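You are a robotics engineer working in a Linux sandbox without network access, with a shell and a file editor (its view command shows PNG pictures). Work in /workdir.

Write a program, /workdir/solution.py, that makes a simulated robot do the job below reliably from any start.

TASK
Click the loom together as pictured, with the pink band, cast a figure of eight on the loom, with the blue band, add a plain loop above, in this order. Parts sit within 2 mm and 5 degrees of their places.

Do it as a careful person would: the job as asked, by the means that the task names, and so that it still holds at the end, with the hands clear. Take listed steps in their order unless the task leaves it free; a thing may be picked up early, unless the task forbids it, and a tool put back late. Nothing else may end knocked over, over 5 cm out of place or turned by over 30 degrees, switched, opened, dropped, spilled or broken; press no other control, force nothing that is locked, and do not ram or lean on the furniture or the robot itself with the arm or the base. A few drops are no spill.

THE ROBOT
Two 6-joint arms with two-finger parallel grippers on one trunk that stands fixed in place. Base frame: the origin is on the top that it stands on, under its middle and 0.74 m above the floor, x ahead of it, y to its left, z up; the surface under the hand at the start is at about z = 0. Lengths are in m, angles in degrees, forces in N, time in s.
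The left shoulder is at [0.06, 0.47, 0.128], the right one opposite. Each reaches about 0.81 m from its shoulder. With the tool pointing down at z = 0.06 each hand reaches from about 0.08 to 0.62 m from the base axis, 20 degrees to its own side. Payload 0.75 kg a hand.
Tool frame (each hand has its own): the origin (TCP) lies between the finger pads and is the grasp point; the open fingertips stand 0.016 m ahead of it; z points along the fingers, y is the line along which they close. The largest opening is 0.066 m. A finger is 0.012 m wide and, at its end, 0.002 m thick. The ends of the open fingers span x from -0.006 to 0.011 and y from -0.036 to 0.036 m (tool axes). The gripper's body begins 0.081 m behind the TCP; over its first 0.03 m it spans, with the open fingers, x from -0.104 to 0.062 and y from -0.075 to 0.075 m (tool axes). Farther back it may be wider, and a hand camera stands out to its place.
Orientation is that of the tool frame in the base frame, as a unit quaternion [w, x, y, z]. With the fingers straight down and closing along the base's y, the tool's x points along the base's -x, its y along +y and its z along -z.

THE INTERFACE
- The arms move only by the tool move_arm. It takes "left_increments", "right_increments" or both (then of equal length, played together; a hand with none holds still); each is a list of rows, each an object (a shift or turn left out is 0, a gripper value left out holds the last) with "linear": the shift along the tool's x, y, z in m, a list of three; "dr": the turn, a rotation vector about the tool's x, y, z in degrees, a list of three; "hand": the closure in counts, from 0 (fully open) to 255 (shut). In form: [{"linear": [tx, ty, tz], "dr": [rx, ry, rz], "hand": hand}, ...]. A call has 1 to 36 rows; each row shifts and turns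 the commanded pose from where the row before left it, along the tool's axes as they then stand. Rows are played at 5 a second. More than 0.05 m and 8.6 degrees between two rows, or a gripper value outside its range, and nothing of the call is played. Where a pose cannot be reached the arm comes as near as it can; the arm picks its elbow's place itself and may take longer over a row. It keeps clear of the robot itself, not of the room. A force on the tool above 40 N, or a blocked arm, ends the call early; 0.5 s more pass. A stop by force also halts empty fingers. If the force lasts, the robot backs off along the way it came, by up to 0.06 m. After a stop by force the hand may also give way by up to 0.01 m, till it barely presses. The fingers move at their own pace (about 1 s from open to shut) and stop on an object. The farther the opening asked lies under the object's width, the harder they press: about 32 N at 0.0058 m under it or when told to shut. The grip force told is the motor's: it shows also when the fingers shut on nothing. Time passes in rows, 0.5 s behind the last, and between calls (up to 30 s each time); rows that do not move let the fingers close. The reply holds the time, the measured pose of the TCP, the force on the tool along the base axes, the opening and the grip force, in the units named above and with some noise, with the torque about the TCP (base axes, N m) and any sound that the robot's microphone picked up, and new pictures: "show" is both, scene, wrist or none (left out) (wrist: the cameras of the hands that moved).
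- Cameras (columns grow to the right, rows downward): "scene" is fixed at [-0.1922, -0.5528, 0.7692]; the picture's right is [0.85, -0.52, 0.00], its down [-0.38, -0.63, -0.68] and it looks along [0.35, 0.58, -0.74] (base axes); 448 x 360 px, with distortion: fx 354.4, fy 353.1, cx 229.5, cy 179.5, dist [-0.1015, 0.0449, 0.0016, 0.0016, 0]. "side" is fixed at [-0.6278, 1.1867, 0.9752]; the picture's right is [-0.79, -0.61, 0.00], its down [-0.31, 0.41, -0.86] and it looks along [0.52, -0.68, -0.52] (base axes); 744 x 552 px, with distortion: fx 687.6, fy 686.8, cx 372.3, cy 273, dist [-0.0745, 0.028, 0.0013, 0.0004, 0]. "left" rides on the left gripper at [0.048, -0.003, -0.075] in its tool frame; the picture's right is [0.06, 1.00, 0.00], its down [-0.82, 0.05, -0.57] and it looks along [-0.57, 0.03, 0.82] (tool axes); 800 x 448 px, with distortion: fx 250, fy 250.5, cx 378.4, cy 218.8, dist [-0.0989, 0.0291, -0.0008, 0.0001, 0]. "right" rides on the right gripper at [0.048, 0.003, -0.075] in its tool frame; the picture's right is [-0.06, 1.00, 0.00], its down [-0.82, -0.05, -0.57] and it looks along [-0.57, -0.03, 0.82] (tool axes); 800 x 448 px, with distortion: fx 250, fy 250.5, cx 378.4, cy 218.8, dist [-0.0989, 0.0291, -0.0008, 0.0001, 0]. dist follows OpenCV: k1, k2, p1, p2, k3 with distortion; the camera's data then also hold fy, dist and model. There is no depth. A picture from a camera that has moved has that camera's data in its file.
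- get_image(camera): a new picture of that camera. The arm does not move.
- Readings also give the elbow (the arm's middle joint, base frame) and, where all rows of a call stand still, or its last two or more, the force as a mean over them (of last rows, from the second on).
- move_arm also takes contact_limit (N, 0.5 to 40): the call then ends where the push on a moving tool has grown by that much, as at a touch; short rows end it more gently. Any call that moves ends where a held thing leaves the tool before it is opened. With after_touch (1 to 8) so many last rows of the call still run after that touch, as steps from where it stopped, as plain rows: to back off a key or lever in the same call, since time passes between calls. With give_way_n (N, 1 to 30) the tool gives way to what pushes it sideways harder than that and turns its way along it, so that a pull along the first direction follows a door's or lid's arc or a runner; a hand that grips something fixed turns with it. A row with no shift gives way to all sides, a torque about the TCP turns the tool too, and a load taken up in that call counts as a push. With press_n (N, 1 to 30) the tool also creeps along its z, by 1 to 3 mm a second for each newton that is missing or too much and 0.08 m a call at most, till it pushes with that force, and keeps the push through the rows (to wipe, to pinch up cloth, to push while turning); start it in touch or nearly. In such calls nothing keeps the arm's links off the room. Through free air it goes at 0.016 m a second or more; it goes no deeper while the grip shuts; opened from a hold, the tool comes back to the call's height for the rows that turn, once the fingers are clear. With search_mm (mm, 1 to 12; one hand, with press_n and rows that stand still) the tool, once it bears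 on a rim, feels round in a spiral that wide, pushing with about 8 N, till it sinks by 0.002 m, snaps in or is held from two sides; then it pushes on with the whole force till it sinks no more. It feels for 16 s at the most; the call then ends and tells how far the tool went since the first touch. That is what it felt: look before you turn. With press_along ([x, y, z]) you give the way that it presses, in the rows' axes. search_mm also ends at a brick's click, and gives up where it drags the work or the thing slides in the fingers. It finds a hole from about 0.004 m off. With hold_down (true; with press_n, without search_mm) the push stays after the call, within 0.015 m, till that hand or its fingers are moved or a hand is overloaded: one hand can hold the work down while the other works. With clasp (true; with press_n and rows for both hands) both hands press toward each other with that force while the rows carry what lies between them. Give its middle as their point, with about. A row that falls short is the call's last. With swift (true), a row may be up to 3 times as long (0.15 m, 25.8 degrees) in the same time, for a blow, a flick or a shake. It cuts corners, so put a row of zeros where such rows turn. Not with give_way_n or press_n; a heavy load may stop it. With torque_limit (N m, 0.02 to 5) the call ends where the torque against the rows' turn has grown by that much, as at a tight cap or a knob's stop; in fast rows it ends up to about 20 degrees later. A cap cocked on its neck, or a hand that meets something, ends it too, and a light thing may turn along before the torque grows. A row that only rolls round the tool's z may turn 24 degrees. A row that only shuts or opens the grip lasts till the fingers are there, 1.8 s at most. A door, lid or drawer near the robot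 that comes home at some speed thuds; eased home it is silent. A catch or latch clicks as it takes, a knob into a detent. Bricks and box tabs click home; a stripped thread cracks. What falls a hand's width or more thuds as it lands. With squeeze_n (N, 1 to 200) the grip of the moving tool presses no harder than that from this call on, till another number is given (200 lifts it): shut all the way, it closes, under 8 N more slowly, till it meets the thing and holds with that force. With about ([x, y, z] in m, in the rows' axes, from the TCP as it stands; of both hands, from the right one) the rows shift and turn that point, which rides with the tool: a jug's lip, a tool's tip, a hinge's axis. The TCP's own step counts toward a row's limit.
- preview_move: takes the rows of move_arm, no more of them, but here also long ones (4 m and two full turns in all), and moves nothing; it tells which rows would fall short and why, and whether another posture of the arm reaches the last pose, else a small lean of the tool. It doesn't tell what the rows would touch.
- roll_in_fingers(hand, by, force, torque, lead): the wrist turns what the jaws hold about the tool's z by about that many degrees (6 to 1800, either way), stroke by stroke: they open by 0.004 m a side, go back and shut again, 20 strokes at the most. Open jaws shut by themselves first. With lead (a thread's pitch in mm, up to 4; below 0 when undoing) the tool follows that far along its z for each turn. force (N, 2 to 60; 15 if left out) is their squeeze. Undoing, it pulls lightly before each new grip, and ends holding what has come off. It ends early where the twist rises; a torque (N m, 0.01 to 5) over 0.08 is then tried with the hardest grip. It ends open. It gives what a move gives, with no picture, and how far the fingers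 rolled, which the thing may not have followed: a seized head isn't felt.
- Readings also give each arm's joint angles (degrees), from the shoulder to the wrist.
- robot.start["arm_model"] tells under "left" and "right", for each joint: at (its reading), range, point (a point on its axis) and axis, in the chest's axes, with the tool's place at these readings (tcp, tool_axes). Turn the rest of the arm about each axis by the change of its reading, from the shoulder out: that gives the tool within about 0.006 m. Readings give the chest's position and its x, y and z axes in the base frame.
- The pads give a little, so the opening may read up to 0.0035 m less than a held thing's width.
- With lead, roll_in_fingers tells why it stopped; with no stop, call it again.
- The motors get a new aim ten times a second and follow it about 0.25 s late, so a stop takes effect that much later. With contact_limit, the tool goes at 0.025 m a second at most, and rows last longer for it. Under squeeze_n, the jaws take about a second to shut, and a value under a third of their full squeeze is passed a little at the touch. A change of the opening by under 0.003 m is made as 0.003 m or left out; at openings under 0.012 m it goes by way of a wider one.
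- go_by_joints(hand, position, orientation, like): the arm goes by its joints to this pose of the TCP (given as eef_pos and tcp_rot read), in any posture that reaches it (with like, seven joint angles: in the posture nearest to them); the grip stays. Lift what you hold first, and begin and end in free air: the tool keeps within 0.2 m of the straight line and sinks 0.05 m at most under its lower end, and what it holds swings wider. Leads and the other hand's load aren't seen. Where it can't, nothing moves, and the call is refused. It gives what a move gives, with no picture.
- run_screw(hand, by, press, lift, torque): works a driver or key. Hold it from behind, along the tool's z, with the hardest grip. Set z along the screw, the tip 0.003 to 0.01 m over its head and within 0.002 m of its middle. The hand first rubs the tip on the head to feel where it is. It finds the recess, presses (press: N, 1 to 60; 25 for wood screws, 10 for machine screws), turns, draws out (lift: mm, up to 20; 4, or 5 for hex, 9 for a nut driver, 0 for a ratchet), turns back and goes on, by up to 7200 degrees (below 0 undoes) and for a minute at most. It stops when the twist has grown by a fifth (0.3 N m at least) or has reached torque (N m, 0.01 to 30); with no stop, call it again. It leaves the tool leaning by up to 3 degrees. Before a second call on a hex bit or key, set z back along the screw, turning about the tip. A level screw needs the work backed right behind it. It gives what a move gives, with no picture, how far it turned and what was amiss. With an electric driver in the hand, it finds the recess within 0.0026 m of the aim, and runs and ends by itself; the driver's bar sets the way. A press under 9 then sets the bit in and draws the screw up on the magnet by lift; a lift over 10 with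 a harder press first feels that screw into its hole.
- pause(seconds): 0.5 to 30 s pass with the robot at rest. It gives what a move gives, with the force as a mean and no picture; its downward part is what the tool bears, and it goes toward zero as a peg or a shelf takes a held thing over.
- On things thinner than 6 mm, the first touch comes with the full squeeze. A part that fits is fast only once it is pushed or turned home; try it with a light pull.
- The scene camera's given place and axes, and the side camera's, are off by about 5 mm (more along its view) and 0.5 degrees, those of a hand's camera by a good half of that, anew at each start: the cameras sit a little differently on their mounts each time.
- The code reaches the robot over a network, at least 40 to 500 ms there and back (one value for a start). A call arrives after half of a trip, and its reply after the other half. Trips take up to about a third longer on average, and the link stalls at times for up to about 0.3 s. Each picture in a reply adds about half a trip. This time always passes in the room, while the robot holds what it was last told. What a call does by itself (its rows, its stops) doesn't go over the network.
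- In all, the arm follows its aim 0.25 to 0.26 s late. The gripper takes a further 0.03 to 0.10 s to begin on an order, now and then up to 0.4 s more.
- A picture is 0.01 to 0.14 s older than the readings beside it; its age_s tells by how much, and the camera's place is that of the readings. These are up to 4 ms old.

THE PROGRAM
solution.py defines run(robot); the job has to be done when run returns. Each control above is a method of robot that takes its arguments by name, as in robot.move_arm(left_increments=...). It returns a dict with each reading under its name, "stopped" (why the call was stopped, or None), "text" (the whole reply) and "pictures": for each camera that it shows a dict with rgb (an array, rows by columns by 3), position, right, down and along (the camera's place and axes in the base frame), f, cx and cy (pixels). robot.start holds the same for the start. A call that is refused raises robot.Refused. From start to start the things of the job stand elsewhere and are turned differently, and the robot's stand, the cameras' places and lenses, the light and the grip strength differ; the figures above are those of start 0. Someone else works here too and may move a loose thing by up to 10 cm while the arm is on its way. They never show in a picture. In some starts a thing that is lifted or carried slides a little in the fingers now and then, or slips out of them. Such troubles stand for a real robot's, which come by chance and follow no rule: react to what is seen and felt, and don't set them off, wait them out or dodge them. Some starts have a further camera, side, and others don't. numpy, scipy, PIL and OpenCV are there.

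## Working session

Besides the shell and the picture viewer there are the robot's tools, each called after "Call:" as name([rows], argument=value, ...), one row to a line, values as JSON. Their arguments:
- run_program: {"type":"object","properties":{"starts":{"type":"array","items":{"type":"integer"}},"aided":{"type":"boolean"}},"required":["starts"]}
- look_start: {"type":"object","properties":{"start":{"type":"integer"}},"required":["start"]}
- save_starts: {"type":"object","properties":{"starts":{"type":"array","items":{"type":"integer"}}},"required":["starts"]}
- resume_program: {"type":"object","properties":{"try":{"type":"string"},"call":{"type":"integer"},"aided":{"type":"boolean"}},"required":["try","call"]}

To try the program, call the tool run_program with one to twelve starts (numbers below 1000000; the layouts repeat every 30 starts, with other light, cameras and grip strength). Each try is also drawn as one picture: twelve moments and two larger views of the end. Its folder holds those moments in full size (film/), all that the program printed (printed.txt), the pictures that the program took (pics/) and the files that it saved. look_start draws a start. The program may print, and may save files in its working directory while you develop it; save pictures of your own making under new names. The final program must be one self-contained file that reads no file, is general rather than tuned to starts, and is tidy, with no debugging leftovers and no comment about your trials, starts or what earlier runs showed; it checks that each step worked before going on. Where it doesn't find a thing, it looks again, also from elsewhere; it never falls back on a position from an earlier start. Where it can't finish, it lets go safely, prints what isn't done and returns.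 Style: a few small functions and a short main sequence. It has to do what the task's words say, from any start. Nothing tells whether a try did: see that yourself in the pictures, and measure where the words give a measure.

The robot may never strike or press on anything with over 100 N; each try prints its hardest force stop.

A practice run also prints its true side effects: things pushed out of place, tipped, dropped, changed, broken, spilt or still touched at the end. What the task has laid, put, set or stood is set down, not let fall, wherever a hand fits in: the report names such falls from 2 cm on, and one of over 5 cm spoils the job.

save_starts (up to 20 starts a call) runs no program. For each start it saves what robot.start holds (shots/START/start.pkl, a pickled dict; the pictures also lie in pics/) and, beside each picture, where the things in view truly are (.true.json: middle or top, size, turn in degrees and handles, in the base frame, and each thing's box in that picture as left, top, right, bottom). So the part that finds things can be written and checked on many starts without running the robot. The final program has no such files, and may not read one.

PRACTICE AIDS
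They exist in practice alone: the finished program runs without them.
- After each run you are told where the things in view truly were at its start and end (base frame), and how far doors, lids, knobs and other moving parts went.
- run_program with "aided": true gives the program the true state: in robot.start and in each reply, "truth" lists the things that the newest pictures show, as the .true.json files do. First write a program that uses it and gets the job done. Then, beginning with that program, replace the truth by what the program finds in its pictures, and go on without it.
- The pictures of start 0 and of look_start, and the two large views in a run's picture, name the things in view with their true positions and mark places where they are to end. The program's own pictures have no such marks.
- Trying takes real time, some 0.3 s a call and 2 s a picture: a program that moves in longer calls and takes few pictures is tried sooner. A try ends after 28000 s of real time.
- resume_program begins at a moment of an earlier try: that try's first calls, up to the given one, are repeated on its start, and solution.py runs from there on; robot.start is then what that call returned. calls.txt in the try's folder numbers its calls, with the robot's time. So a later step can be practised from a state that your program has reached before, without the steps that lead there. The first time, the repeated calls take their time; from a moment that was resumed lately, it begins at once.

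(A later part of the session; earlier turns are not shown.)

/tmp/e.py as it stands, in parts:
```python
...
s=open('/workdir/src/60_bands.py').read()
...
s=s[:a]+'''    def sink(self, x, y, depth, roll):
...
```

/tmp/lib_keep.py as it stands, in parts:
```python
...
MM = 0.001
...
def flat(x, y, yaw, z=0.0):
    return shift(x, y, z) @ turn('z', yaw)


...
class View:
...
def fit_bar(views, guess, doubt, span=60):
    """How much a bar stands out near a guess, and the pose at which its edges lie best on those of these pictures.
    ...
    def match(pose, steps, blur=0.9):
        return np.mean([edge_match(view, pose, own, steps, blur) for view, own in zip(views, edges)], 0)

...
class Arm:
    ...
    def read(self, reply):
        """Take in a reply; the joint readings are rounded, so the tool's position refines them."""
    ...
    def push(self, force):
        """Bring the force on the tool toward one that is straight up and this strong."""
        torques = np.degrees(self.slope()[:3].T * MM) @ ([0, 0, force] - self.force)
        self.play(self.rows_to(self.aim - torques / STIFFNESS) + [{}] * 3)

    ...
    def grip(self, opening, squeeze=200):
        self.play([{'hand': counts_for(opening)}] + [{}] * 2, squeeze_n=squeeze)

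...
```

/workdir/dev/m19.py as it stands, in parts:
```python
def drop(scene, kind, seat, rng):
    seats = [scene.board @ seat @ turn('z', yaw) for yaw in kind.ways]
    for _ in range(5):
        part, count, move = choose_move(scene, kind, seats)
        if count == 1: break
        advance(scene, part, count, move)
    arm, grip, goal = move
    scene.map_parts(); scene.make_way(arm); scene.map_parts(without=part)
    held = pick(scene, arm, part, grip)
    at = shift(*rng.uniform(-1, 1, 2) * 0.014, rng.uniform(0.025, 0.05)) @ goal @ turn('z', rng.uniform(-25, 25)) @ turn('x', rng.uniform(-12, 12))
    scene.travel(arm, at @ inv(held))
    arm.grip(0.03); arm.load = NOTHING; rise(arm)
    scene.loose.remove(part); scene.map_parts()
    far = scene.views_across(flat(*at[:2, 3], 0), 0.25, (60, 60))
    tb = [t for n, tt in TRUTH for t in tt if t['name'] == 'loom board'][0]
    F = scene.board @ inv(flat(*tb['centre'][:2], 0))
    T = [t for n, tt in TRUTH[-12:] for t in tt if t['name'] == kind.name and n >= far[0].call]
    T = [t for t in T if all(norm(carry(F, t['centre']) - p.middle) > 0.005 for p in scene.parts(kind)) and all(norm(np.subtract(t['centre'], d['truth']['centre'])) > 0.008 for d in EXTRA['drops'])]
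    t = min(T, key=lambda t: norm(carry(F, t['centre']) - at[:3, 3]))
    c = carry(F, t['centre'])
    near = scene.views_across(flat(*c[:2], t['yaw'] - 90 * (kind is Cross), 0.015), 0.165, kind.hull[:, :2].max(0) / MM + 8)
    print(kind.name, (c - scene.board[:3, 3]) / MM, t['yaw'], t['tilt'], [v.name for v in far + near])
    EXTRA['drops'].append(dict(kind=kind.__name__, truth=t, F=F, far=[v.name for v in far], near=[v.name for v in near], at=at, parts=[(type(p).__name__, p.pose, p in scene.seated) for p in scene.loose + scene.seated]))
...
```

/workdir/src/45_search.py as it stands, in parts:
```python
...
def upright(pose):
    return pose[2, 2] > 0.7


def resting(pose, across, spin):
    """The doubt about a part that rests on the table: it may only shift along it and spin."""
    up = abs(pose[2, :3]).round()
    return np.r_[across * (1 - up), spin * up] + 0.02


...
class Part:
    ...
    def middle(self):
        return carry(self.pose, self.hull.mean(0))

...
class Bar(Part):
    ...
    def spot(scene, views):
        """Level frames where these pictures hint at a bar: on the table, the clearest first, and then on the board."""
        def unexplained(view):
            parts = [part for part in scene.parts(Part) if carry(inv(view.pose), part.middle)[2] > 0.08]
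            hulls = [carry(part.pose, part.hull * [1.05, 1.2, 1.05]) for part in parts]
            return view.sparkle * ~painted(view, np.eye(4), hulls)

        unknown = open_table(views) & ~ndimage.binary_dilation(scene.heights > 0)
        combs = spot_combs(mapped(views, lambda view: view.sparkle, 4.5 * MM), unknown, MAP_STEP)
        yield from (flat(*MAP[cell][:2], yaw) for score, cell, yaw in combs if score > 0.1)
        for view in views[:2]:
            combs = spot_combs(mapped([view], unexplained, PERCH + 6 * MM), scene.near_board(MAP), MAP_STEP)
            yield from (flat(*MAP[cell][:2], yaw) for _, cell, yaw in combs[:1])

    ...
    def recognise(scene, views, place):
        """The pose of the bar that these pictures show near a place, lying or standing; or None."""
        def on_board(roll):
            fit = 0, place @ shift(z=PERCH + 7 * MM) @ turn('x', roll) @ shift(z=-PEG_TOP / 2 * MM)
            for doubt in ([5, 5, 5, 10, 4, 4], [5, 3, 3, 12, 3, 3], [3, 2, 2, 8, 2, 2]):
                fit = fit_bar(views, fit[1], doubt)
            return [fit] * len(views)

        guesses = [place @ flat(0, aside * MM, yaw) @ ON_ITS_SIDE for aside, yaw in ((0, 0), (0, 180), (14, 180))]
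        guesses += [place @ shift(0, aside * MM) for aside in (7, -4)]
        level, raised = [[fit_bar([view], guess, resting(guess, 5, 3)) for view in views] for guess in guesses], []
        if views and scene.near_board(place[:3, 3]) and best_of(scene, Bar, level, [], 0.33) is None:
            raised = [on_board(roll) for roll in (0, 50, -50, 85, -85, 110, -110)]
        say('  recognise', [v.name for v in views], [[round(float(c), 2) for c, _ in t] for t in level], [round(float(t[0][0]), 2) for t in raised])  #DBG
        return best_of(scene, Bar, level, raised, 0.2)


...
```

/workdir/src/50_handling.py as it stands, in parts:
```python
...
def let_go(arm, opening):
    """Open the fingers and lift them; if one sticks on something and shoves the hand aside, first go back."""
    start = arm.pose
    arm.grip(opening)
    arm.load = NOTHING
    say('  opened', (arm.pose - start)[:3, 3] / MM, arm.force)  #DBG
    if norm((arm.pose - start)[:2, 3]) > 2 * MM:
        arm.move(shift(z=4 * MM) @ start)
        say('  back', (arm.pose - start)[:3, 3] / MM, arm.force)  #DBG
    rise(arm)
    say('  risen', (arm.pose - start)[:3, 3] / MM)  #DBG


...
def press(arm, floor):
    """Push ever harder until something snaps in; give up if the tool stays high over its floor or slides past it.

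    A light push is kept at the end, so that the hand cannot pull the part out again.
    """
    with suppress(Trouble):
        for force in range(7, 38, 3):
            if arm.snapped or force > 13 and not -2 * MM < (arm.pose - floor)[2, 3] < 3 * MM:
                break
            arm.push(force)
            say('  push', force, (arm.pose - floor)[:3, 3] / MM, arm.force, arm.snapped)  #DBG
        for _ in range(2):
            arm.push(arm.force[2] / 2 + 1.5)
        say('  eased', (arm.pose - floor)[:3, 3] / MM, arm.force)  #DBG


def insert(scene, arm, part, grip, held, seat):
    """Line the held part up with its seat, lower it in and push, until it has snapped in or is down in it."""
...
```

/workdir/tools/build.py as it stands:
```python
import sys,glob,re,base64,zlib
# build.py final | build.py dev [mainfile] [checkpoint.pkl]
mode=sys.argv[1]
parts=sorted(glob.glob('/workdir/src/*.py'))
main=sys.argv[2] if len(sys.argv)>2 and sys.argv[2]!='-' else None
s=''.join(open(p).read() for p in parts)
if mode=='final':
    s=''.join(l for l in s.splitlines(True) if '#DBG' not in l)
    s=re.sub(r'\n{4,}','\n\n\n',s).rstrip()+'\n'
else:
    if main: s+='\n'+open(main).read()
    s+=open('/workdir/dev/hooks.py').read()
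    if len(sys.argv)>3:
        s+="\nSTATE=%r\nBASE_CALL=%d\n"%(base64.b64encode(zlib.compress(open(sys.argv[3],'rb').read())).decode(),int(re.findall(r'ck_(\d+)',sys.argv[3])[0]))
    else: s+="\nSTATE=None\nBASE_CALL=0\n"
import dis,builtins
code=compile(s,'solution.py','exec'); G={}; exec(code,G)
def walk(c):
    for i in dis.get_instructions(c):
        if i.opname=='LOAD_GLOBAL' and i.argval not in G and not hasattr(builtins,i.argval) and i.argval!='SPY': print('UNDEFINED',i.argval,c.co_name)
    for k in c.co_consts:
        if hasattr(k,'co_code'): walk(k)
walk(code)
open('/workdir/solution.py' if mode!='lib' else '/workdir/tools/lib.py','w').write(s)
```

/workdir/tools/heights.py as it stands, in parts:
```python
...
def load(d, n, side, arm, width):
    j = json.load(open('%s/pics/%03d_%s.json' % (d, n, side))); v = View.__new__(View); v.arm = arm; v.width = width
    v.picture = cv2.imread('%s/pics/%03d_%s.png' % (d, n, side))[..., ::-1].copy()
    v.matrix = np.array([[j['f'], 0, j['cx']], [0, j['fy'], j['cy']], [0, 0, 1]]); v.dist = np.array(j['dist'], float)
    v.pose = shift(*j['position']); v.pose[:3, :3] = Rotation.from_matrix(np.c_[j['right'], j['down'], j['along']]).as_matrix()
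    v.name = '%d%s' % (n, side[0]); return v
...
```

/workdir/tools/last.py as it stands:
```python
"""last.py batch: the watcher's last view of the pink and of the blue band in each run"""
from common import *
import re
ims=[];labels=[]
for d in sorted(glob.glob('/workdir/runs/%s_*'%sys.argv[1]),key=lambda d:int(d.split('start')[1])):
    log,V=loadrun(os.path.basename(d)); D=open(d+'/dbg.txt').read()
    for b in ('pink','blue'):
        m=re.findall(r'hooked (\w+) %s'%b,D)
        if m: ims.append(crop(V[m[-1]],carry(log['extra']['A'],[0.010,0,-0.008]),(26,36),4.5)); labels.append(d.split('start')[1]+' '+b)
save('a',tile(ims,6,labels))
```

```bash
cd /workdir && grep -h -A1 "  recognise.*\]\] \[0\|  recognise.*\]\] \[-" runs/05[0-9]*/dbg.txt runs/06*/dbg.txt runs/08*/dbg.txt | grep -v "^--" | paste - - | sed 's/array//g; s/  */ /g' | python -c "
import sys,re,ast
for l in sys.stdin:
    m=re.match(r' recognise (\[.*?\]) (\[\[.*\]\]) (\[.*?\])\s+hint (.*)',l)
    lv=ast.literal_eval(m.group(2)); r=ast.literal_eval(m.group(3))
    print([round(sum(x)/len(x),2) for x in lv], max(r), r.index(max(r)), m.group(4)[:90])
"
```

```text
[0.09, 0.07, 0.06, 0.1, 0.08] 0.11 0 [266. -40.] -76 None
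[0.1, 0.08, 0.1, 0.14, 0.09] 0.12 3 [274. 150.] 132 (([294.62, 99.28, 11.5 ]), 131, ([0., 0., 1.]))
[0.11, 0.1, 0.07, 0.11, 0.07] 0.1 2 [206. 14.] 88 None
[0.15, 0.11, 0.15, 0.07, 0.1] 0.16 1 [234. 36.] -92 None
[0.09, 0.06, 0.17, 0.05, 0.09] 0.04 2 [292. -96.] -88 (([317.6 , -61.53, 3.66]), 89, ([-0. , 1. , -0.03]))
[0.1, 0.09, 0.08, 0.12, 0.16] 0.39 0 [202. -54.] 88 (([198.1 , -52.75, 23.73]), 89, ([-0. , 0.04, 1. ]))
[0.29, 0.08, 0.11, 0.12, 0.12] 0.29 3 [296. 242.] 160 (([298.47, 243.05, 4.04]), 160, ([-0. , 1. , -0.03]))
[0.3, 0.11, 0.1, 0.1, 0.07] 0.31 3 [126. -64.] -84 (([126.96, -61.68, 4.14]), -85, ([-0. , 1. , -0.03]))
[0.24, 0.1, 0.1, 0.08, 0.12] 0.25 3 [268. 194.] -92 (([269.63, 194.09, 4.16]), -95, ([-0. , 1. , -0.03]))
[0.27, 0.11, 0.11, 0.09, 0.09] 0.21 3 [126. -62.] -84 (([124.91, -61.97, 4.06]), -86, ([-0. , 1. , -0.03]))
[0.2, 0.07, 0.1, 0.06, 0.09] 0.18 5 [354. 90.] -100 (([356.15, 89.44, 4.17]), -102, ([-0. , 1. , -0.03]))
[0.08, 0.07, 0.02, 0.1, 0.1] 0.11 4 [148. -38.] 92 None
[0.25, 0.11, 0.09, 0.07, 0.15] 0.23 0 [108. -56.] 88 (([108.73, -59.79, 4.07]), 88, ([ 0. , 1. , -0.03]))
[0.04, 0.07, 0.03, 0.03, 0.06] 0.05 2 [272. 16.] -92 None
[0.23, 0.22, 0.18, 0.27, 0.27] 0.25 3 [236. -36.] -88 (([240.53, -29.23, 11.5 ]), -89, ([ 0., -0., 1.]))
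[0.27, 0.11, 0.1, 0.07, 0.07] 0.27 3 [268. 194.] -92 (([269.71, 194.41, 4.16]), -94, ([-0. , 1. , -0.03]))
[0.2, 0.12, 0.09, 0.15, 0.12] 0.13 0 [326. 142.] 100 (([333.83, 136.4 , 3.86]), 101, ([ 0. , 1. , -0.03]))
[0.2, 0.1, 0.07, 0.06, 0.08] 0.08 0 [314. -18.] 92 (([316.76, -21.23, 4.01]), 90, ([-0. , 1. , -0.03]))
[0.27, 0.09, 0.11, 0.11, 0.1] 0.22 0 [356. 28.] 128 (([358.58, 29.78, 3.99]), 128, ([-0. , 1. , -0.03]))
[0.25, 0.14, 0.14, 0.14, 0.14] 0.23 3 [356. 86.] 88 (([358.3 , 83.59, 4.02]), 86, ([-0. , 1. , -0.03]))
```

```bash
cd /workdir && python - <<'EOF'
p='src/45_search.py'; s=open(p).read()
def rep(old,new):
    global s
    assert s.count(old)==1,old; s=s.replace(old,new)
rep('''        """Level frames where these pictures hint at a bar: on the table, the clearest first, and then on the board."""
''','''        """Level frames where these pictures hint at a bar: on the table, the clearest first, then on the loom."""
''')
rep('''        for view in views[:2]:
            combs''','''        for view in views[:2] if scene.seated else []:
            combs''')
rep('''        """The pose of the bar that these pictures show near a place, lying or standing; or None."""
        def on_board(roll):
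''','''        """The pose of the bar that these pictures show near a place, lying or standing; or None.

        Less is asked of a lying bar, which shows more faintly, and more of a pose on which the pictures disagree.
        """
        def on_table(guess):
            fits = [fit_bar([view], guess, resting(guess, 5, 3)) for view in views]
            apart = np.ptp([Bar(pose).middle @ place[:3, 1] for _, pose in fits] or [0]) > 10 * MM
            return [(score + 0.03 * (not upright(guess)) - 0.05 * apart, pose) for score, pose in fits]

        def on_board(roll):
''')
rep('''        level, raised = [[fit_bar([view], guess, resting(guess, 5, 3)) for view in views] for guess in guesses], []
''','''        level, raised = [on_table(guess) for guess in guesses], []
''')
open(p,'w').write(s)
p='src/50_handling.py'; s=open(p).read()
rep('''        for _ in range(2):
            arm.push(arm.force[2] / 2 + 1.5)
''','''        for _ in range(5):
            if arm.force[2] > 7:
                arm.push(arm.force[2] / 2 + 1.5)
''')
rep('''    """Open the fingers and lift them; if one sticks on something and shoves the hand aside, first go back."""
    start = arm.pose
    arm.grip(opening)
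''','''    """Open the fingers and lift them; one that sticks on something may stop them, or shove the hand aside."""
    start = arm.pose
    try:
        arm.grip(opening)
    except Trouble:
        arm.grip(opening)
''')
open(p,'w').write(s)
EOF
cat > /tmp/rule2.py <<'EOF'
import pickle,numpy as np,sys
sys.path.insert(0,'/workdir/tools')
from common import *
R=pickle.load(open('/tmp/rec.pkl','rb'))
def decide(level,place,new):
    rows=[]
    for n,row in enumerate(level):
        apart=np.ptp([Bar(p).middle@place[:3,1] for _,p in row])>10*MM
        rows.append([s+new*(0.03*(n<3)-0.05*apart) for s,_ in row])
    b=int(np.argmax([sum(r) for r in rows])); sums=sorted(sum(r)/len(r) for r in rows)
    return (b if max(rows[b])>0.2 else None), round(max(rows[b]),2), round(sums[-1]-sums[-2],2)
M=[]
for r in R:
    place=flat(r['hint'][0]*MM,r['hint'][1]*MM,r['hint'][2])
    a,b=decide(r['level'],place,0),decide(r['level'],place,1)
    if a[0]!=b[0]: print(r['run'],r['first'],r['hint'],a,b,r['line'][:100])
    if r['first'] and b[0]==0: M.append((a[1],b[1],a[2],b[2]))
print(np.percentile(M,[0,3,10,50],axis=0))
print('rejected',sorted(decide(r['level'],flat(r['hint'][0]*MM,r['hint'][1]*MM,r['hint'][2]),1)[1] for r in R if 'None' in r['line'])[-8:])
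EOF
python /tmp/rule2.py; awk 'length>120 && !/#DBG/' src/*.py
```

```text
053_start19 False [234.  36. -92.] (0, np.float64(0.21), np.float64(0.0)) (None, np.float64(0.19), np.float64(0.0))   hint [234.  36.] -92 None
084_start143 True [ 30. 102. -20.] (4, np.float64(0.2), np.float64(0.01)) (0, np.float64(0.24), np.float64(0.06))   hint [ 30. 102.] -20 (array([27.21, 89.27, 11.5 ]), -15, array([-0.,  0.,  1.]))
[[0.2  0.24 0.01 0.06]
 [0.22 0.25 0.03 0.07]
 [0.25 0.28 0.05 0.1 ]
 [0.31 0.34 0.16 0.18]]
rejected [np.float64(0.11), np.float64(0.12), np.float64(0.13), np.float64(0.14), np.float64(0.14), np.float64(0.15), np.float64(0.18), np.float64(0.19)]
```

```bash
cd /workdir && python tools/build.py dev - && cp -r src src_bak14
```

```text
(no output)
```

Call:
run_program(starts=[160,161,162,163,164,165,166,167,168,169])

```text
start 160: the program ran to its end; ended at 1364 s after 1119 calls; force stops 0; side effects: none; picture: runs/086_start160/film.png
truly, at the start (base frame, m): cross piece middle [0.296, -0.178, 0.005], turned -109.0 degrees; cross piece middle [0.391, -0.088, 0.005], turned 1.0 degrees; cross piece middle [0.207, -0.291, 0.005], turned -25.0 degrees; cross piece middle [0.41, -0.022, 0.005], turned 135.0 degrees; peg bar middle [0.164, 0.223, 0.004], turned -75.0 degrees; peg bar middle [0.354, 0.087, 0.004], turned -101.0 degrees; peg bar middle [0.334, 0.334, 0.004], turned -118.0 degrees; peg bar middle [0.245, 0.333, 0.004], turned 69.0 degrees; loom board middle [0.285, 0.07, 0.009], turned -90.0 degrees; cast-on chart middle [0.549, -0.15, 0.089], turned -90.0 degrees; leaflet middle [0.547, 0.279, 0.133], turned -79.0 degrees
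truly, at the end (base frame, m): cross piece middle [0.285, 0.16, 0.019], turned -90.0 degrees; cross piece middle [0.285, 0.04, 0.019], turned 90.0 degrees; cross piece middle [0.285, 0.1, 0.019], turned -89.0 degrees; cross piece middle [0.285, -0.02, 0.019], turned 90.0 degrees; peg bar middle [0.302, 0.13, 0.026], turned -90.0 degrees; peg bar middle [0.268, 0.01, 0.026], turned -90.0 degrees; peg bar middle [0.302, 0.01, 0.026], turned -90.0 degrees; peg bar middle [0.268, 0.13, 0.026], turned -90.0 degrees; pink band middle [0.302, -0.031, 0.026]; loom board middle [0.285, 0.07, 0.009], turned -90.0 degrees; blue band middle [0.302, -0.03, 0.031]; leaflet middle [0.547, 0.279, 0.133], turned -79.0 degrees; notebook middle [0.585, -0.49, 0.007], turned -82.0 degrees
TROUBLE 499 a cross piece was missed w=0.0260
cpu 69 calls 1119 t 1364

start 161: the program ran to its end; ended at 1299 s after 971 calls; force stops 0; side effects: none; picture: runs/086_start161/film.png
truly, at the start (base frame, m): cross piece middle [-0.006, -0.332, 0.005], turned -10.0 degrees; cross piece middle [0.227, -0.297, 0.005], turned -65.0 degrees; cross piece middle [0.278, -0.406, 0.005], turned 163.0 degrees; cross piece middle [0.264, -0.111, 0.005], turned -173.0 degrees; peg bar middle [0.288, 0.113, 0.004], turned 154.0 degrees; peg bar middle [0.04, 0.122, 0.004], turned 10.0 degrees; peg bar middle [0.146, 0.218, 0.004], turned 180.0 degrees; peg bar middle [0.221, 0.324, 0.004], turned -3.0 degrees; pink band middle [0.295, -0.004, 0.015]; loom board middle [0.185, -0.03, 0.009], turned -90.0 degrees; blue band middle [0.295, -0.056, 0.015]; cast-on chart middle [0.449, -0.25, 0.089], turned -90.0 degrees; leaflet middle [0.503, 0.145, 0.133], turned -90.0 degrees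; notebook middle [0.485, -0.59, 0.007], turned -82.0 degrees
truly, at the end (base frame, m): cross piece middle [0.185, -0.12, 0.019], turned -90.0 degrees; cross piece middle [0.185, 0.0, 0.019], turned -90.0 degrees; cross piece middle [0.185, 0.06, 0.019], turned 90.0 degrees; cross piece middle [0.185, -0.06, 0.019], turned -90.0 degrees; peg bar middle [0.168, 0.03, 0.026], turned -90.0 degrees; peg bar middle [0.168, -0.09, 0.026], turned -90.0 degrees; peg bar middle [0.202, 0.03, 0.026], turned -90.0 degrees; peg bar middle [0.202, -0.09, 0.026], turned -90.0 degrees; pink band middle [0.202, -0.131, 0.025]; loom board middle [0.185, -0.03, 0.009], turned -90.0 degrees; blue band middle [0.202, -0.13, 0.03]; cast-on chart middle [0.449, -0.25, 0.089], turned -90.0 degrees; notebook middle [0.485, -0.59, 0.007], turned -82.0 degrees; leaflet middle [0.503, 0.145, 0.133], turned -90.0 degrees
TROUBLE 668 a peg bar was missed w=0.0340
cpu 93 calls 971 t 1299

start 162: the program ran to its end; ended at 1244 s after 973 calls; force stops 0; side effects: none; picture: runs/086_start162/film.png
truly, at the start (base frame, m): cross piece middle [0.206, 0.004, 0.005], turned 58.0 degrees; cross piece middle [0.186, -0.378, 0.005], turned -145.0 degrees; cross piece middle [0.416, -0.206, 0.005], turned 84.0 degrees; cross piece middle [0.112, -0.136, 0.005], turned -131.0 degrees; peg bar middle [0.077, 0.181, 0.004], turned -108.0 degrees; peg bar middle [0.384, 0.067, 0.004], turned -18.0 degrees; peg bar middle [0.446, -0.061, 0.004], turned -101.0 degrees; peg bar middle [0.414, 0.281, 0.004], turned -51.0 degrees; loom board middle [0.285, -0.03, 0.009], turned -90.0 degrees; leaflet middle [0.592, 0.209, 0.133], turned -87.0 degrees; cast-on chart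 middle [0.549, -0.25, 0.089], turned -90.0 degrees
truly, at the end (base frame, m): cross piece middle [0.285, 0.06, 0.019], turned 90.0 degrees; cross piece middle [0.285, -0.06, 0.019], turned -90.0 degrees; cross piece middle [0.285, -0.12, 0.019], turned 90.0 degrees; cross piece middle [0.285, 0.0, 0.019], turned -90.0 degrees; peg bar middle [0.268, 0.03, 0.026], turned -90.0 degrees; peg bar middle [0.268, -0.09, 0.026], turned -90.0 degrees; peg bar middle [0.302, -0.09, 0.026], turned -90.0 degrees; peg bar middle [0.302, 0.03, 0.026], turned -90.0 degrees; pink band middle [0.302, -0.131, 0.024]; loom board middle [0.285, -0.03, 0.009], turned -90.0 degrees; blue band middle [0.302, -0.13, 0.031]; cast-on chart middle [0.549, -0.25, 0.089], turned -90.0 degrees; notebook middle [0.585, -0.59, 0.007], turned -82.0 degrees; leaflet middle [0.592, 0.209, 0.133], turned -87.0 degrees
cpu 73 calls 973 t 1244

start 163: the program ran to its end; ended at 1351 s after 975 calls; force stops 0; side effects: none; picture: runs/086_start163/film.png
truly, at the start (base frame, m): cross piece middle [0.098, -0.197, 0.005], turned -50.0 degrees; cross piece middle [0.19, 0.066, 0.005], turned 174.0 degrees; cross piece middle [0.373, -0.351, 0.005], turned -33.0 degrees; cross piece middle [0.341, -0.185, 0.005], turned -127.0 degrees; peg bar middle [0.179, 0.199, 0.004], turned -136.0 degrees; peg bar middle [0.23, 0.351, 0.004], turned -117.0 degrees; peg bar middle [0.367, 0.341, 0.004], turned 164.0 degrees; peg bar middle [0.442, 0.188, 0.004], turned 51.0 degrees; loom board middle [0.285, 0.02, 0.009], turned -90.0 degrees; cast-on chart middle [0.549, -0.2, 0.089], turned -90.0 degrees; leaflet middle [0.616, 0.239, 0.133], turned -92.0 degrees
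truly, at the end (base frame, m): cross piece middle [0.285, 0.05, 0.019], turned -90.0 degrees; cross piece middle [0.285, 0.11, 0.019], turned 89.0 degrees; cross piece middle [0.285, -0.07, 0.019], turned -90.0 degrees; cross piece middle [0.285, -0.01, 0.019], turned -90.0 degrees; peg bar middle [0.302, -0.04, 0.026], turned -90.0 degrees; peg bar middle [0.268, 0.08, 0.026], turned -90.0 degrees; peg bar middle [0.302, 0.08, 0.026], turned -90.0 degrees; peg bar middle [0.268, -0.04, 0.026], turned -90.0 degrees; pink band middle [0.302, -0.081, 0.025]; loom board middle [0.285, 0.02, 0.009], turned -90.0 degrees; blue band middle [0.302, -0.08, 0.03]; notebook middle [0.585, -0.54, 0.007], turned -82.0 degrees; cast-on chart middle [0.549, -0.2, 0.089], turned -90.0 degrees; leaflet middle [0.616, 0.239, 0.133], turned -92.0 degrees
cpu 62 calls 975 t 1351

start 164: the program ran to its end; ended at 1166 s after 931 calls; force stops 0; side effects: none; picture: runs/086_start164/film.png
truly, at the start (base frame, m): cross piece middle [0.183, -0.298, 0.005], turned -114.0 degrees; cross piece middle [0.18, -0.39, 0.005], turned 98.0 degrees; cross piece middle [0.315, -0.348, 0.005], turned -9.0 degrees; cross piece middle [0.149, 0.005, 0.005], turned 56.0 degrees; peg bar middle [0.231, 0.132, 0.004], turned 176.0 degrees; peg bar middle [0.1, 0.146, 0.004], turned 156.0 degrees; peg bar middle [0.416, 0.0, 0.004], turned -89.0 degrees; peg bar middle [0.31, 0.275, 0.004], turned -139.0 degrees; loom board middle [0.235, -0.08, 0.009], turned -90.0 degrees; leaflet middle [0.568, 0.078, 0.133], turned -89.0 degrees; cast-on chart middle [0.499, -0.3, 0.089], turned -90.0 degrees
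truly, at the end (base frame, m): cross piece middle [0.235, 0.01, 0.019], turned -90.0 degrees; cross piece middle [0.235, -0.17, 0.019], turned 90.0 degrees; cross piece middle [0.235, -0.05, 0.019], turned -90.0 degrees; cross piece middle [0.235, -0.11, 0.019], turned 89.0 degrees; peg bar middle [0.252, -0.14, 0.026], turned -90.0 degrees; peg bar middle [0.218, -0.02, 0.026], turned -90.0 degrees; peg bar middle [0.252, -0.02, 0.026], turned -90.0 degrees; peg bar middle [0.218, -0.14, 0.026], turned -90.0 degrees; pink band middle [0.252, -0.181, 0.026]; loom board middle [0.235, -0.08, 0.009], turned -90.0 degrees; blue band middle [0.252, -0.18, 0.03]; cast-on chart middle [0.499, -0.3, 0.089], turned -90.0 degrees; notebook middle [0.535, -0.64, 0.007], turned -82.0 degrees
cpu 56 calls 931 t 1166

start 165: the program ran to its end; ended at 1840 s after 1283 calls; force stops 0; side effects: none; picture: runs/086_start165/film.png
truly, at the start (base frame, m): cross piece middle [0.139, -0.165, 0.005], turned 12.0 degrees; cross piece middle [0.216, -0.316, 0.005], turned 180.0 degrees; cross piece middle [0.076, -0.178, 0.005], turned -95.0 degrees; cross piece middle [0.279, -0.195, 0.005], turned -50.0 degrees; peg bar middle [0.026, 0.167, 0.004], turned -11.0 degrees; peg bar middle [0.268, 0.194, 0.004], turned -93.0 degrees; peg bar middle [0.251, 0.404, 0.004], turned 135.0 degrees; peg bar middle [0.123, -0.062, 0.004], turned -85.0 degrees; pink band middle [0.295, 0.046, 0.015]; loom board middle [0.185, 0.02, 0.009], turned -90.0 degrees; blue band middle [0.295, -0.006, 0.015]; leaflet middle [0.489, 0.265, 0.133], turned -85.0 degrees; cast-on chart middle [0.449, -0.2, 0.089], turned -90.0 degrees
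truly, at the end (base frame, m): cross piece middle [0.185, 0.11, 0.019], turned 91.0 degrees; cross piece middle [0.185, 0.05, 0.019], turned 90.0 degrees; cross piece middle [0.185, -0.01, 0.019], turned -90.0 degrees; cross piece middle [0.185, -0.07, 0.019], turned -90.0 degrees; peg bar middle [0.168, -0.04, 0.026], turned -90.0 degrees; peg bar middle [0.202, 0.08, 0.026], turned -90.0 degrees; peg bar middle [0.202, -0.04, 0.026], turned -90.0 degrees; peg bar middle [0.168, 0.08, 0.026], turned -90.0 degrees; pink band middle [0.201, -0.081, 0.024]; loom board middle [0.185, 0.02, 0.009], turned -90.0 degrees; blue band middle [0.202, -0.08, 0.03]; notebook middle [0.485, -0.54, 0.007], turned -82.0 degrees; leaflet middle [0.489, 0.265, 0.133], turned -85.0 degrees; cast-on chart middle [0.449, -0.2, 0.089], turned -90.0 degrees
TROUBLE 694 a peg bar was missed w=0.0340
TROUBLE 758 a peg bar was missed w=0.0340
TROUBLE 1014 a peg bar was missed w=0.0340
cpu 107 calls 1283 t 1840

start 166: the program ran to its end; ended at 1504 s after 1117 calls; force stops 0; side effects: none; picture: runs/086_start166/film.png
truly, at the start (base frame, m): cross piece middle [0.239, -0.378, 0.005], turned -147.0 degrees; cross piece middle [0.201, -0.092, 0.005], turned -123.0 degrees; cross piece middle [0.075, -0.14, 0.005], turned 27.0 degrees; cross piece middle [0.338, -0.208, 0.005], turned -89.0 degrees; peg bar middle [0.026, 0.102, 0.004], turned 161.0 degrees; peg bar middle [0.342, 0.136, 0.004], turned 102.0 degrees; peg bar middle [0.308, 0.261, 0.004], turned -166.0 degrees; peg bar middle [0.099, 0.191, 0.004], turned 140.0 degrees; loom board middle [0.285, -0.03, 0.009], turned -90.0 degrees; leaflet middle [0.556, 0.153, 0.133], turned -92.0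 degrees; cast-on chart middle [0.549, -0.25, 0.089], turned -90.0 degrees
truly, at the end (base frame, m): cross piece middle [0.285, -0.06, 0.019], turned -90.0 degrees; cross piece middle [0.285, 0.06, 0.019], turned -89.0 degrees; cross piece middle [0.285, 0.0, 0.019], turned 90.0 degrees; cross piece middle [0.285, -0.12, 0.019], turned -90.0 degrees; peg bar middle [0.268, 0.03, 0.026], turned -90.0 degrees; peg bar middle [0.268, -0.09, 0.026], turned -90.0 degrees; peg bar middle [0.302, 0.03, 0.026], turned -90.0 degrees; peg bar middle [0.302, -0.09, 0.026], turned -90.0 degrees; pink band middle [0.302, -0.131, 0.027]; loom board middle [0.285, -0.03, 0.009], turned -90.0 degrees; blue band middle [0.302, -0.13, 0.03]; cast-on chart middle [0.549, -0.25, 0.089], turned -90.0 degrees; notebook middle [0.585, -0.59, 0.007], turned -82.0 degrees; leaflet middle [0.556, 0.153, 0.133], turned -92.0 degrees
TROUBLE 327 a cross piece was not where it had been w=0.0658
TROUBLE 731 a peg bar is the wrong way round w=0.0077
TROUBLE 796 a peg bar is the wrong way round w=0.0078
cpu 114 calls 1117 t 1504

start 167: the program ran to its end; ended at 2551 s after 1559 calls; force stops 4, the hardest at 49 N; side effects: none; picture: runs/086_start167/film.png
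truly, at the start (base frame, m): cross piece middle [0.071, 0.085, 0.005], turned 94.0 degrees; cross piece middle [0.219, -0.256, 0.005], turned -50.0 degrees; cross piece middle [0.031, -0.282, 0.005], turned -73.0 degrees; cross piece middle [0.196, -0.378, 0.005], turned -141.0 degrees; peg bar middle [0.132, 0.283, 0.004], turned 33.0 degrees; peg bar middle [-0.116, 0.087, 0.004], turned 135.0 degrees; peg bar middle [0.302, 0.151, 0.004], turned 79.0 degrees; peg bar middle [0.274, 0.042, 0.004], turned 169.0 degrees; pink band middle [0.245, -0.054, 0.015]; loom board middle [0.135, -0.08, 0.009], turned -90.0 degrees; blue band middle [0.245, -0.106, 0.015]; leaflet middle [0.453, 0.086, 0.133], turned -92.0 degrees; cast-on chart middle [0.399, -0.3, 0.089], turned -90.0 degrees
truly, at the end (base frame, m): cross piece middle [0.135, -0.17, 0.019], turned 90.0 degrees; cross piece middle [0.135, 0.01, 0.019], turned -90.0 degrees; cross piece middle [0.135, -0.05, 0.019], turned -90.0 degrees; cross piece middle [0.135, -0.11, 0.019], turned -90.0 degrees; peg bar middle [0.152, -0.14, 0.026], turned -90.0 degrees; peg bar middle [0.118, -0.14, 0.026], turned -90.0 degrees; peg bar middle [0.118, -0.02, 0.026], turned -90.0 degrees; peg bar middle [0.152, -0.02, 0.026], turned -90.0 degrees; pink band middle [0.152, -0.181, 0.025]; loom board middle [0.135, -0.08, 0.009], turned -90.0 degrees; blue band middle [0.152, -0.18, 0.03]; cast-on chart middle [0.399, -0.3, 0.089], turned -90.0 degrees; notebook middle [0.435, -0.64, 0.007], turned -82.0 degrees
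TROUBLE 824 a peg bar shifted in the fingers w=0.0078
TROUBLE 1294 a peg bar is the wrong way round w=0.0078
cpu 229 calls 1559 t 2551

start 168: the program ran to its end; ended at 1190 s after 937 calls; force stops 0; side effects: none; picture: runs/086_start168/film.png
truly, at the start (base frame, m): cross piece middle [0.271, -0.286, 0.005], turned -59.0 degrees; cross piece middle [0.086, -0.324, 0.005], turned 20.0 degrees; cross piece middle [0.309, -0.062, 0.005], turned -13.0 degrees; cross piece middle [0.237, -0.393, 0.005], turned 47.0 degrees; peg bar middle [0.317, 0.126, 0.004], turned -102.0 degrees; peg bar middle [0.075, 0.223, 0.004], turned 148.0 degrees; peg bar middle [0.215, 0.275, 0.004], turned 150.0 degrees; peg bar middle [0.173, 0.113, 0.004], turned -155.0 degrees; loom board middle [0.235, -0.08, 0.009], turned -90.0 degrees; leaflet middle [0.526, 0.13, 0.133], turned -88.0 degrees; cast-on chart middle [0.499, -0.3, 0.089], turned -90.0 degrees
truly, at the end (base frame, m): cross piece middle [0.235, -0.05, 0.019], turned -90.0 degrees; cross piece middle [0.235, -0.17, 0.019], turned 90.0 degrees; cross piece middle [0.235, 0.01, 0.019], turned -90.0 degrees; cross piece middle [0.235, -0.11, 0.019], turned 90.0 degrees; peg bar middle [0.218, -0.02, 0.026], turned -90.0 degrees; peg bar middle [0.252, -0.02, 0.026], turned -90.0 degrees; peg bar middle [0.252, -0.14, 0.026], turned -90.0 degrees; peg bar middle [0.218, -0.14, 0.026], turned -90.0 degrees; pink band middle [0.252, -0.181, 0.026]; loom board middle [0.235, -0.08, 0.009], turned -90.0 degrees; blue band middle [0.252, -0.18, 0.03]; cast-on chart middle [0.499, -0.3, 0.089], turned -90.0 degrees; notebook middle [0.535, -0.64, 0.007], turned -82.0 degrees
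cpu 76 calls 937 t 1190

start 169: the program ran to its end; ended at 2202 s after 1600 calls; force stops 0; side effects: none; picture: runs/086_start169/film.png
truly, at the start (base frame, m): cross piece middle [0.258, -0.261, 0.005], turned 171.0 degrees; cross piece middle [0.366, -0.104, 0.005], turned 75.0 degrees; cross piece middle [0.089, -0.311, 0.005], turned 36.0 degrees; cross piece middle [0.067, -0.078, 0.005], turned -24.0 degrees; peg bar middle [0.317, -0.017, 0.004], turned 92.0 degrees; peg bar middle [0.369, 0.119, 0.004], turned -70.0 degrees; peg bar middle [0.266, 0.376, 0.004], turned 28.0 degrees; peg bar middle [0.303, 0.258, 0.004], turned -80.0 degrees; loom board middle [0.235, 0.02, 0.009], turned -90.0 degrees; cast-on chart middle [0.499, -0.2, 0.089], turned -90.0 degrees; leaflet middle [0.554, 0.246, 0.133], turned -91.0 degrees
truly, at the end (base frame, m): cross piece middle [0.235, 0.11, 0.019], turned 91.0 degrees; cross piece middle [0.235, 0.05, 0.019], turned 90.0 degrees; cross piece middle [0.235, -0.01, 0.019], turned 90.0 degrees; cross piece middle [0.235, -0.07, 0.019], turned -90.0 degrees; peg bar middle [0.218, -0.04, 0.026], turned -90.0 degrees; peg bar middle [0.252, -0.04, 0.026], turned -90.0 degrees; peg bar middle [0.218, 0.08, 0.026], turned -90.0 degrees; peg bar middle [0.252, 0.08, 0.026], turned -90.0 degrees; pink band middle [0.252, -0.081, 0.025]; loom board middle [0.235, 0.02, 0.009], turned -90.0 degrees; blue band middle [0.252, -0.08, 0.03]; notebook middle [0.535, -0.54, 0.007], turned -82.0 degrees; cast-on chart middle [0.499, -0.2, 0.089], turned -90.0 degrees; leaflet middle [0.554, 0.246, 0.133], turned -91.0 degrees
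TROUBLE 283 a cross piece was not where it had been w=0.0660
TROUBLE 790 a peg bar was not where it had been w=0.0656
TROUBLE 1026 a peg bar was missed w=0.0340
TROUBLE 1235 a peg bar was missed w=0.0340
TROUBLE 1298 the right arm was stopped (stopped in row 3 (right hand): the held thing left the tool; the commanded pose is now the measured one) w=0.0112
cpu 155 calls 1600 t 2202
```

```bash
cd /workdir && cp dev/final_076.py solution.py; for s in 160 161 165 169; do echo == $s; grep -B9 -A7 "TROUBLE.*missed" runs/086_start$s/dbg.txt | grep -E "^peg|^cross|located|down [0-9]|gripped|hint|across|TROUBLE" | sed 's/array//g; s/  */ /g' | cut -c1-135; done; python tools/last.py 086 | tail -1
```

```text
== 160
 ck put down 479
cross piece 1 right [369.28 -27.84] -> [287.01 -18.28] 0.0 tilt 0.0 J3 61.0 481
 located r24 218 [-1.6 -0.38 -0. -0. 0. -0.48]
 down 5 [-0.46 0.46 -0.49] [ 0.18 0.32 -0. ] [-3. -4. 0.5]
 gripped 0.0 [-1.32 3.4 -4.35 -0.33 -0.03 -0.02] [0.77 1.25 0.32]
TROUBLE 499 a cross piece was missed 0.026 [373.55 -22.8 56.94] 
 hint [367.53 -30.8 ] 180 (([367.76, -27.27, 4.4 ]), 180, ([ 0., -0., 1.]))
 ck put down 519
cross piece 1 right [367.76 -27.27] -> [287.01 -18.28] 0.0 tilt 0.0 J3 62.0 521
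== 161
peg bar 3 left [ 35.89 132.26] -> [100.5 -60. ] 90.0 tilt 0.0 J3 116.0 655
 located l35 0.34 [-0.79 -0. -1.25 -0. 0.77 -0. ]
 down 0 [0.06 0.95 7.76] [ 0.05 -0.14 0.11] [0. 2.5 9.7]
 down 0 [0.06 0.7 7.74] [ 0.06 -0.19 0.11] [0.1 3.5 6.4]
 down 0 [0.06 0.51 7.84] [ 0.07 -0.23 0.11] [-0.5 3.3 6.8]
 gripped 0.0 [ 0.21 0.23 -8.24 0.04 -0.41 0.09] [-0.14 -1.61 0.67]
TROUBLE 668 a peg bar was missed 0.034 [ 38.59 117.82 53.11] 
 hint [ 34. 124.] 12 (([ 35.6 , 119.03, 3.91]), 9, ([-0. , 1. , -0.03]))
 ck put down 689
peg bar 3 left [ 33.73 130.37] -> [100.5 -60. ] 90.0 tilt 0.0 J3 116.0 700
 located l40 0.333 [-0.6 0. -1.88 -0. 0.99 0. ]
== 165
peg bar 3 left [138.52 -61.05] -> [100.5 20. ] 90.0 tilt 0.0 J3 64.0 682
 located l31 0.231 [-0.92 -0.01 0.59 0. 0.54 0. ]
 down 0 [ 1.58 -0.01 8.08] [ 0.06 0.21 -0.16] [ 0. 0.1 12.9]
 down 0 [ 1.47 -0.07 8.06] [ 0.02 0.12 -0.01] [ 0.3 1.4 10.8]
 down 0 [1.47 0.04 8.1 ] [ 0.03 0.12 -0.01] [-0.4 2.9 10.1]
 gripped 0.0 [ 2.94 1.27 -9.09 -0.17 0.14 0.25] [-0.15 0.27 -0.02]
TROUBLE 694 a peg bar was missed 0.034 [123.42 -64.46 53.96] 
 hint [126. -64.] -84 (([124.64, -63.5 , 4.06]), -86, ([-0. , 1. , -0.03]))
 ck put down 719
peg bar 3 left [ 30.21 176.12] -> [100.5 100. ] 90.0 tilt 0.0 J3 127.0 745
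 located l32 0.275 [-0.58 -0.01 -2.35 0. 1.07 -0. ]
 down 0 [0.98 0.4 8.13] [ 0.1 0.05 -0.07] [-2.2 1.8 18.4]
 down 0 [0.96 0.45 8.04] [0. 0.04 0.07] [-1.3 1.7 18.1]
 down 0 [0.89 0.41 8.02] [-0.06 -0.01 -0.04] [ 0.2 2.9 15.9]
 gripped 0.0 [ 0.43 1.14 -8.61 0.01 -0.12 0.2 ] [-0.14 -0.57 1.03]
TROUBLE 758 a peg bar was missed 0.034 [ 27.93 162.05 53.44] 
 hint [ 30. 178.] 168 (([ 28.2 , 165.67, 4.15]), -11, ([ 0. , 1. , -0.03]))
 ck put down 778
peg bar 3 left [136.1 -62.64] -> [100.5 20. ] 90.0 tilt 0.0 J3 64.0 800
 located l37 0.223 [-1.6 -0.01 -1.97 0. 0.86 0. ]
peg bar 3 left [ 30.44 176.95] -> [100.5 -12. ] 90.0 tilt 0.0 J3 127.0 1001
 located l48 0.257 [-0.63 -0. -1.39 -0. 0.43 0. ]
 down 0 [ 0.34 -0.25 8.02] [0.02 0.26 0.1 ] [1.6 0.1 6.3]
 down 0 [ 0.35 -0.24 7.94] [0.02 0.27 0.1 ] [ 1.9 1.4 11.5]
 down 0 [ 0.35 -0.2 7.85] [0.02 0.25 0.1 ] [ 1.57 1.25 13.45]
 gripped 0.0 [-0.42 0.88 -8.59 -0.04 0.25 0.2 ] [ 0.11 0.74 -0.46]
TROUBLE 1014 a peg bar was missed 0.034 [ 27.39 159.1 55.52] 
 hint [ 28. 170.] -16 (([ 27.11, 164.76, 3.92]), -12, ([ 0. , 1. , -0.03]))
 ck put down 1036
peg bar 3 left [ 29.54 175.99] -> [70.04 78.25] 120.0 tilt 0.0 J3 126.0 1047
 located l53 0.318 [ 0.19 0. -0.84 0. 1.74 0. ]
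== 169
peg bar 3 right [307.23 -81.68] -> [148.5 52. ] 90.0 tilt 0.0 J3 88.0 1013
 located r32 0.146 [ 0.35 -0.01 -1.88 0. -3.11 0. ]
 down 3 [0.5 1.11 0.41] [ 0.31 0.45 -0.37] [0.7 0.6 1.4]
 gripped 0.0041 [ 0.45 -1.1 -0.8 0.29 0.44 -0.37] [-0.47 -0.76 -0.54]
TROUBLE 1026 a peg bar was missed 0.034 [319.08 -81.67 46.79] 
 hint [316. -24.] 92 (([318.18, -88.38, 4.1 ]), 90, ([-0. , 1. , -0.03]))
 ck put down 1047
peg bar 3 left [304.83 51.13] -> [148.5 68. ] 90.0 tilt 0.0 J3 84.0 1071
 located l53 0.252 [ 0.48 -0.01 2.67 -0. 0.44 -0.01]
peg bar 3 right [306.69 -88.42] -> [ 329.96 -129.75] -120.0 tilt 0.0 J3 90.0 1201
 located r37 0.112 None
 across [('r38', 0.17), ('r39', 0.112)] [([ 0.32, -0. , -0.21])]
 down 6 [-0.15 -1.52 -0.83] [-0.26 0.09 0.04] [ 3.7 4.8 -0.6]
 down 5 [0.69 0.66 0.43] [0.29 0.23 0.05] [ 0.1 -1. 1.4]
 gripped 0.0041 [-0.18 -0. 0.16 0.15 0.13 0.01] [0.67 1.51 0.01]
TROUBLE 1235 a peg bar was missed 0.034 [319.31 -89.2 42.66] 
 hint [316. -30.] 92 (([317.22, -75.59, 4.11]), 89, ([-0. , 1. , -0.03]))
 ck put down 1256
peg bar 3 right [305.73 -75.43] -> [ 329.96 -129.75] -120.0 tilt 0.0 J3 86.0 1271
 located r44 0.115 None
```

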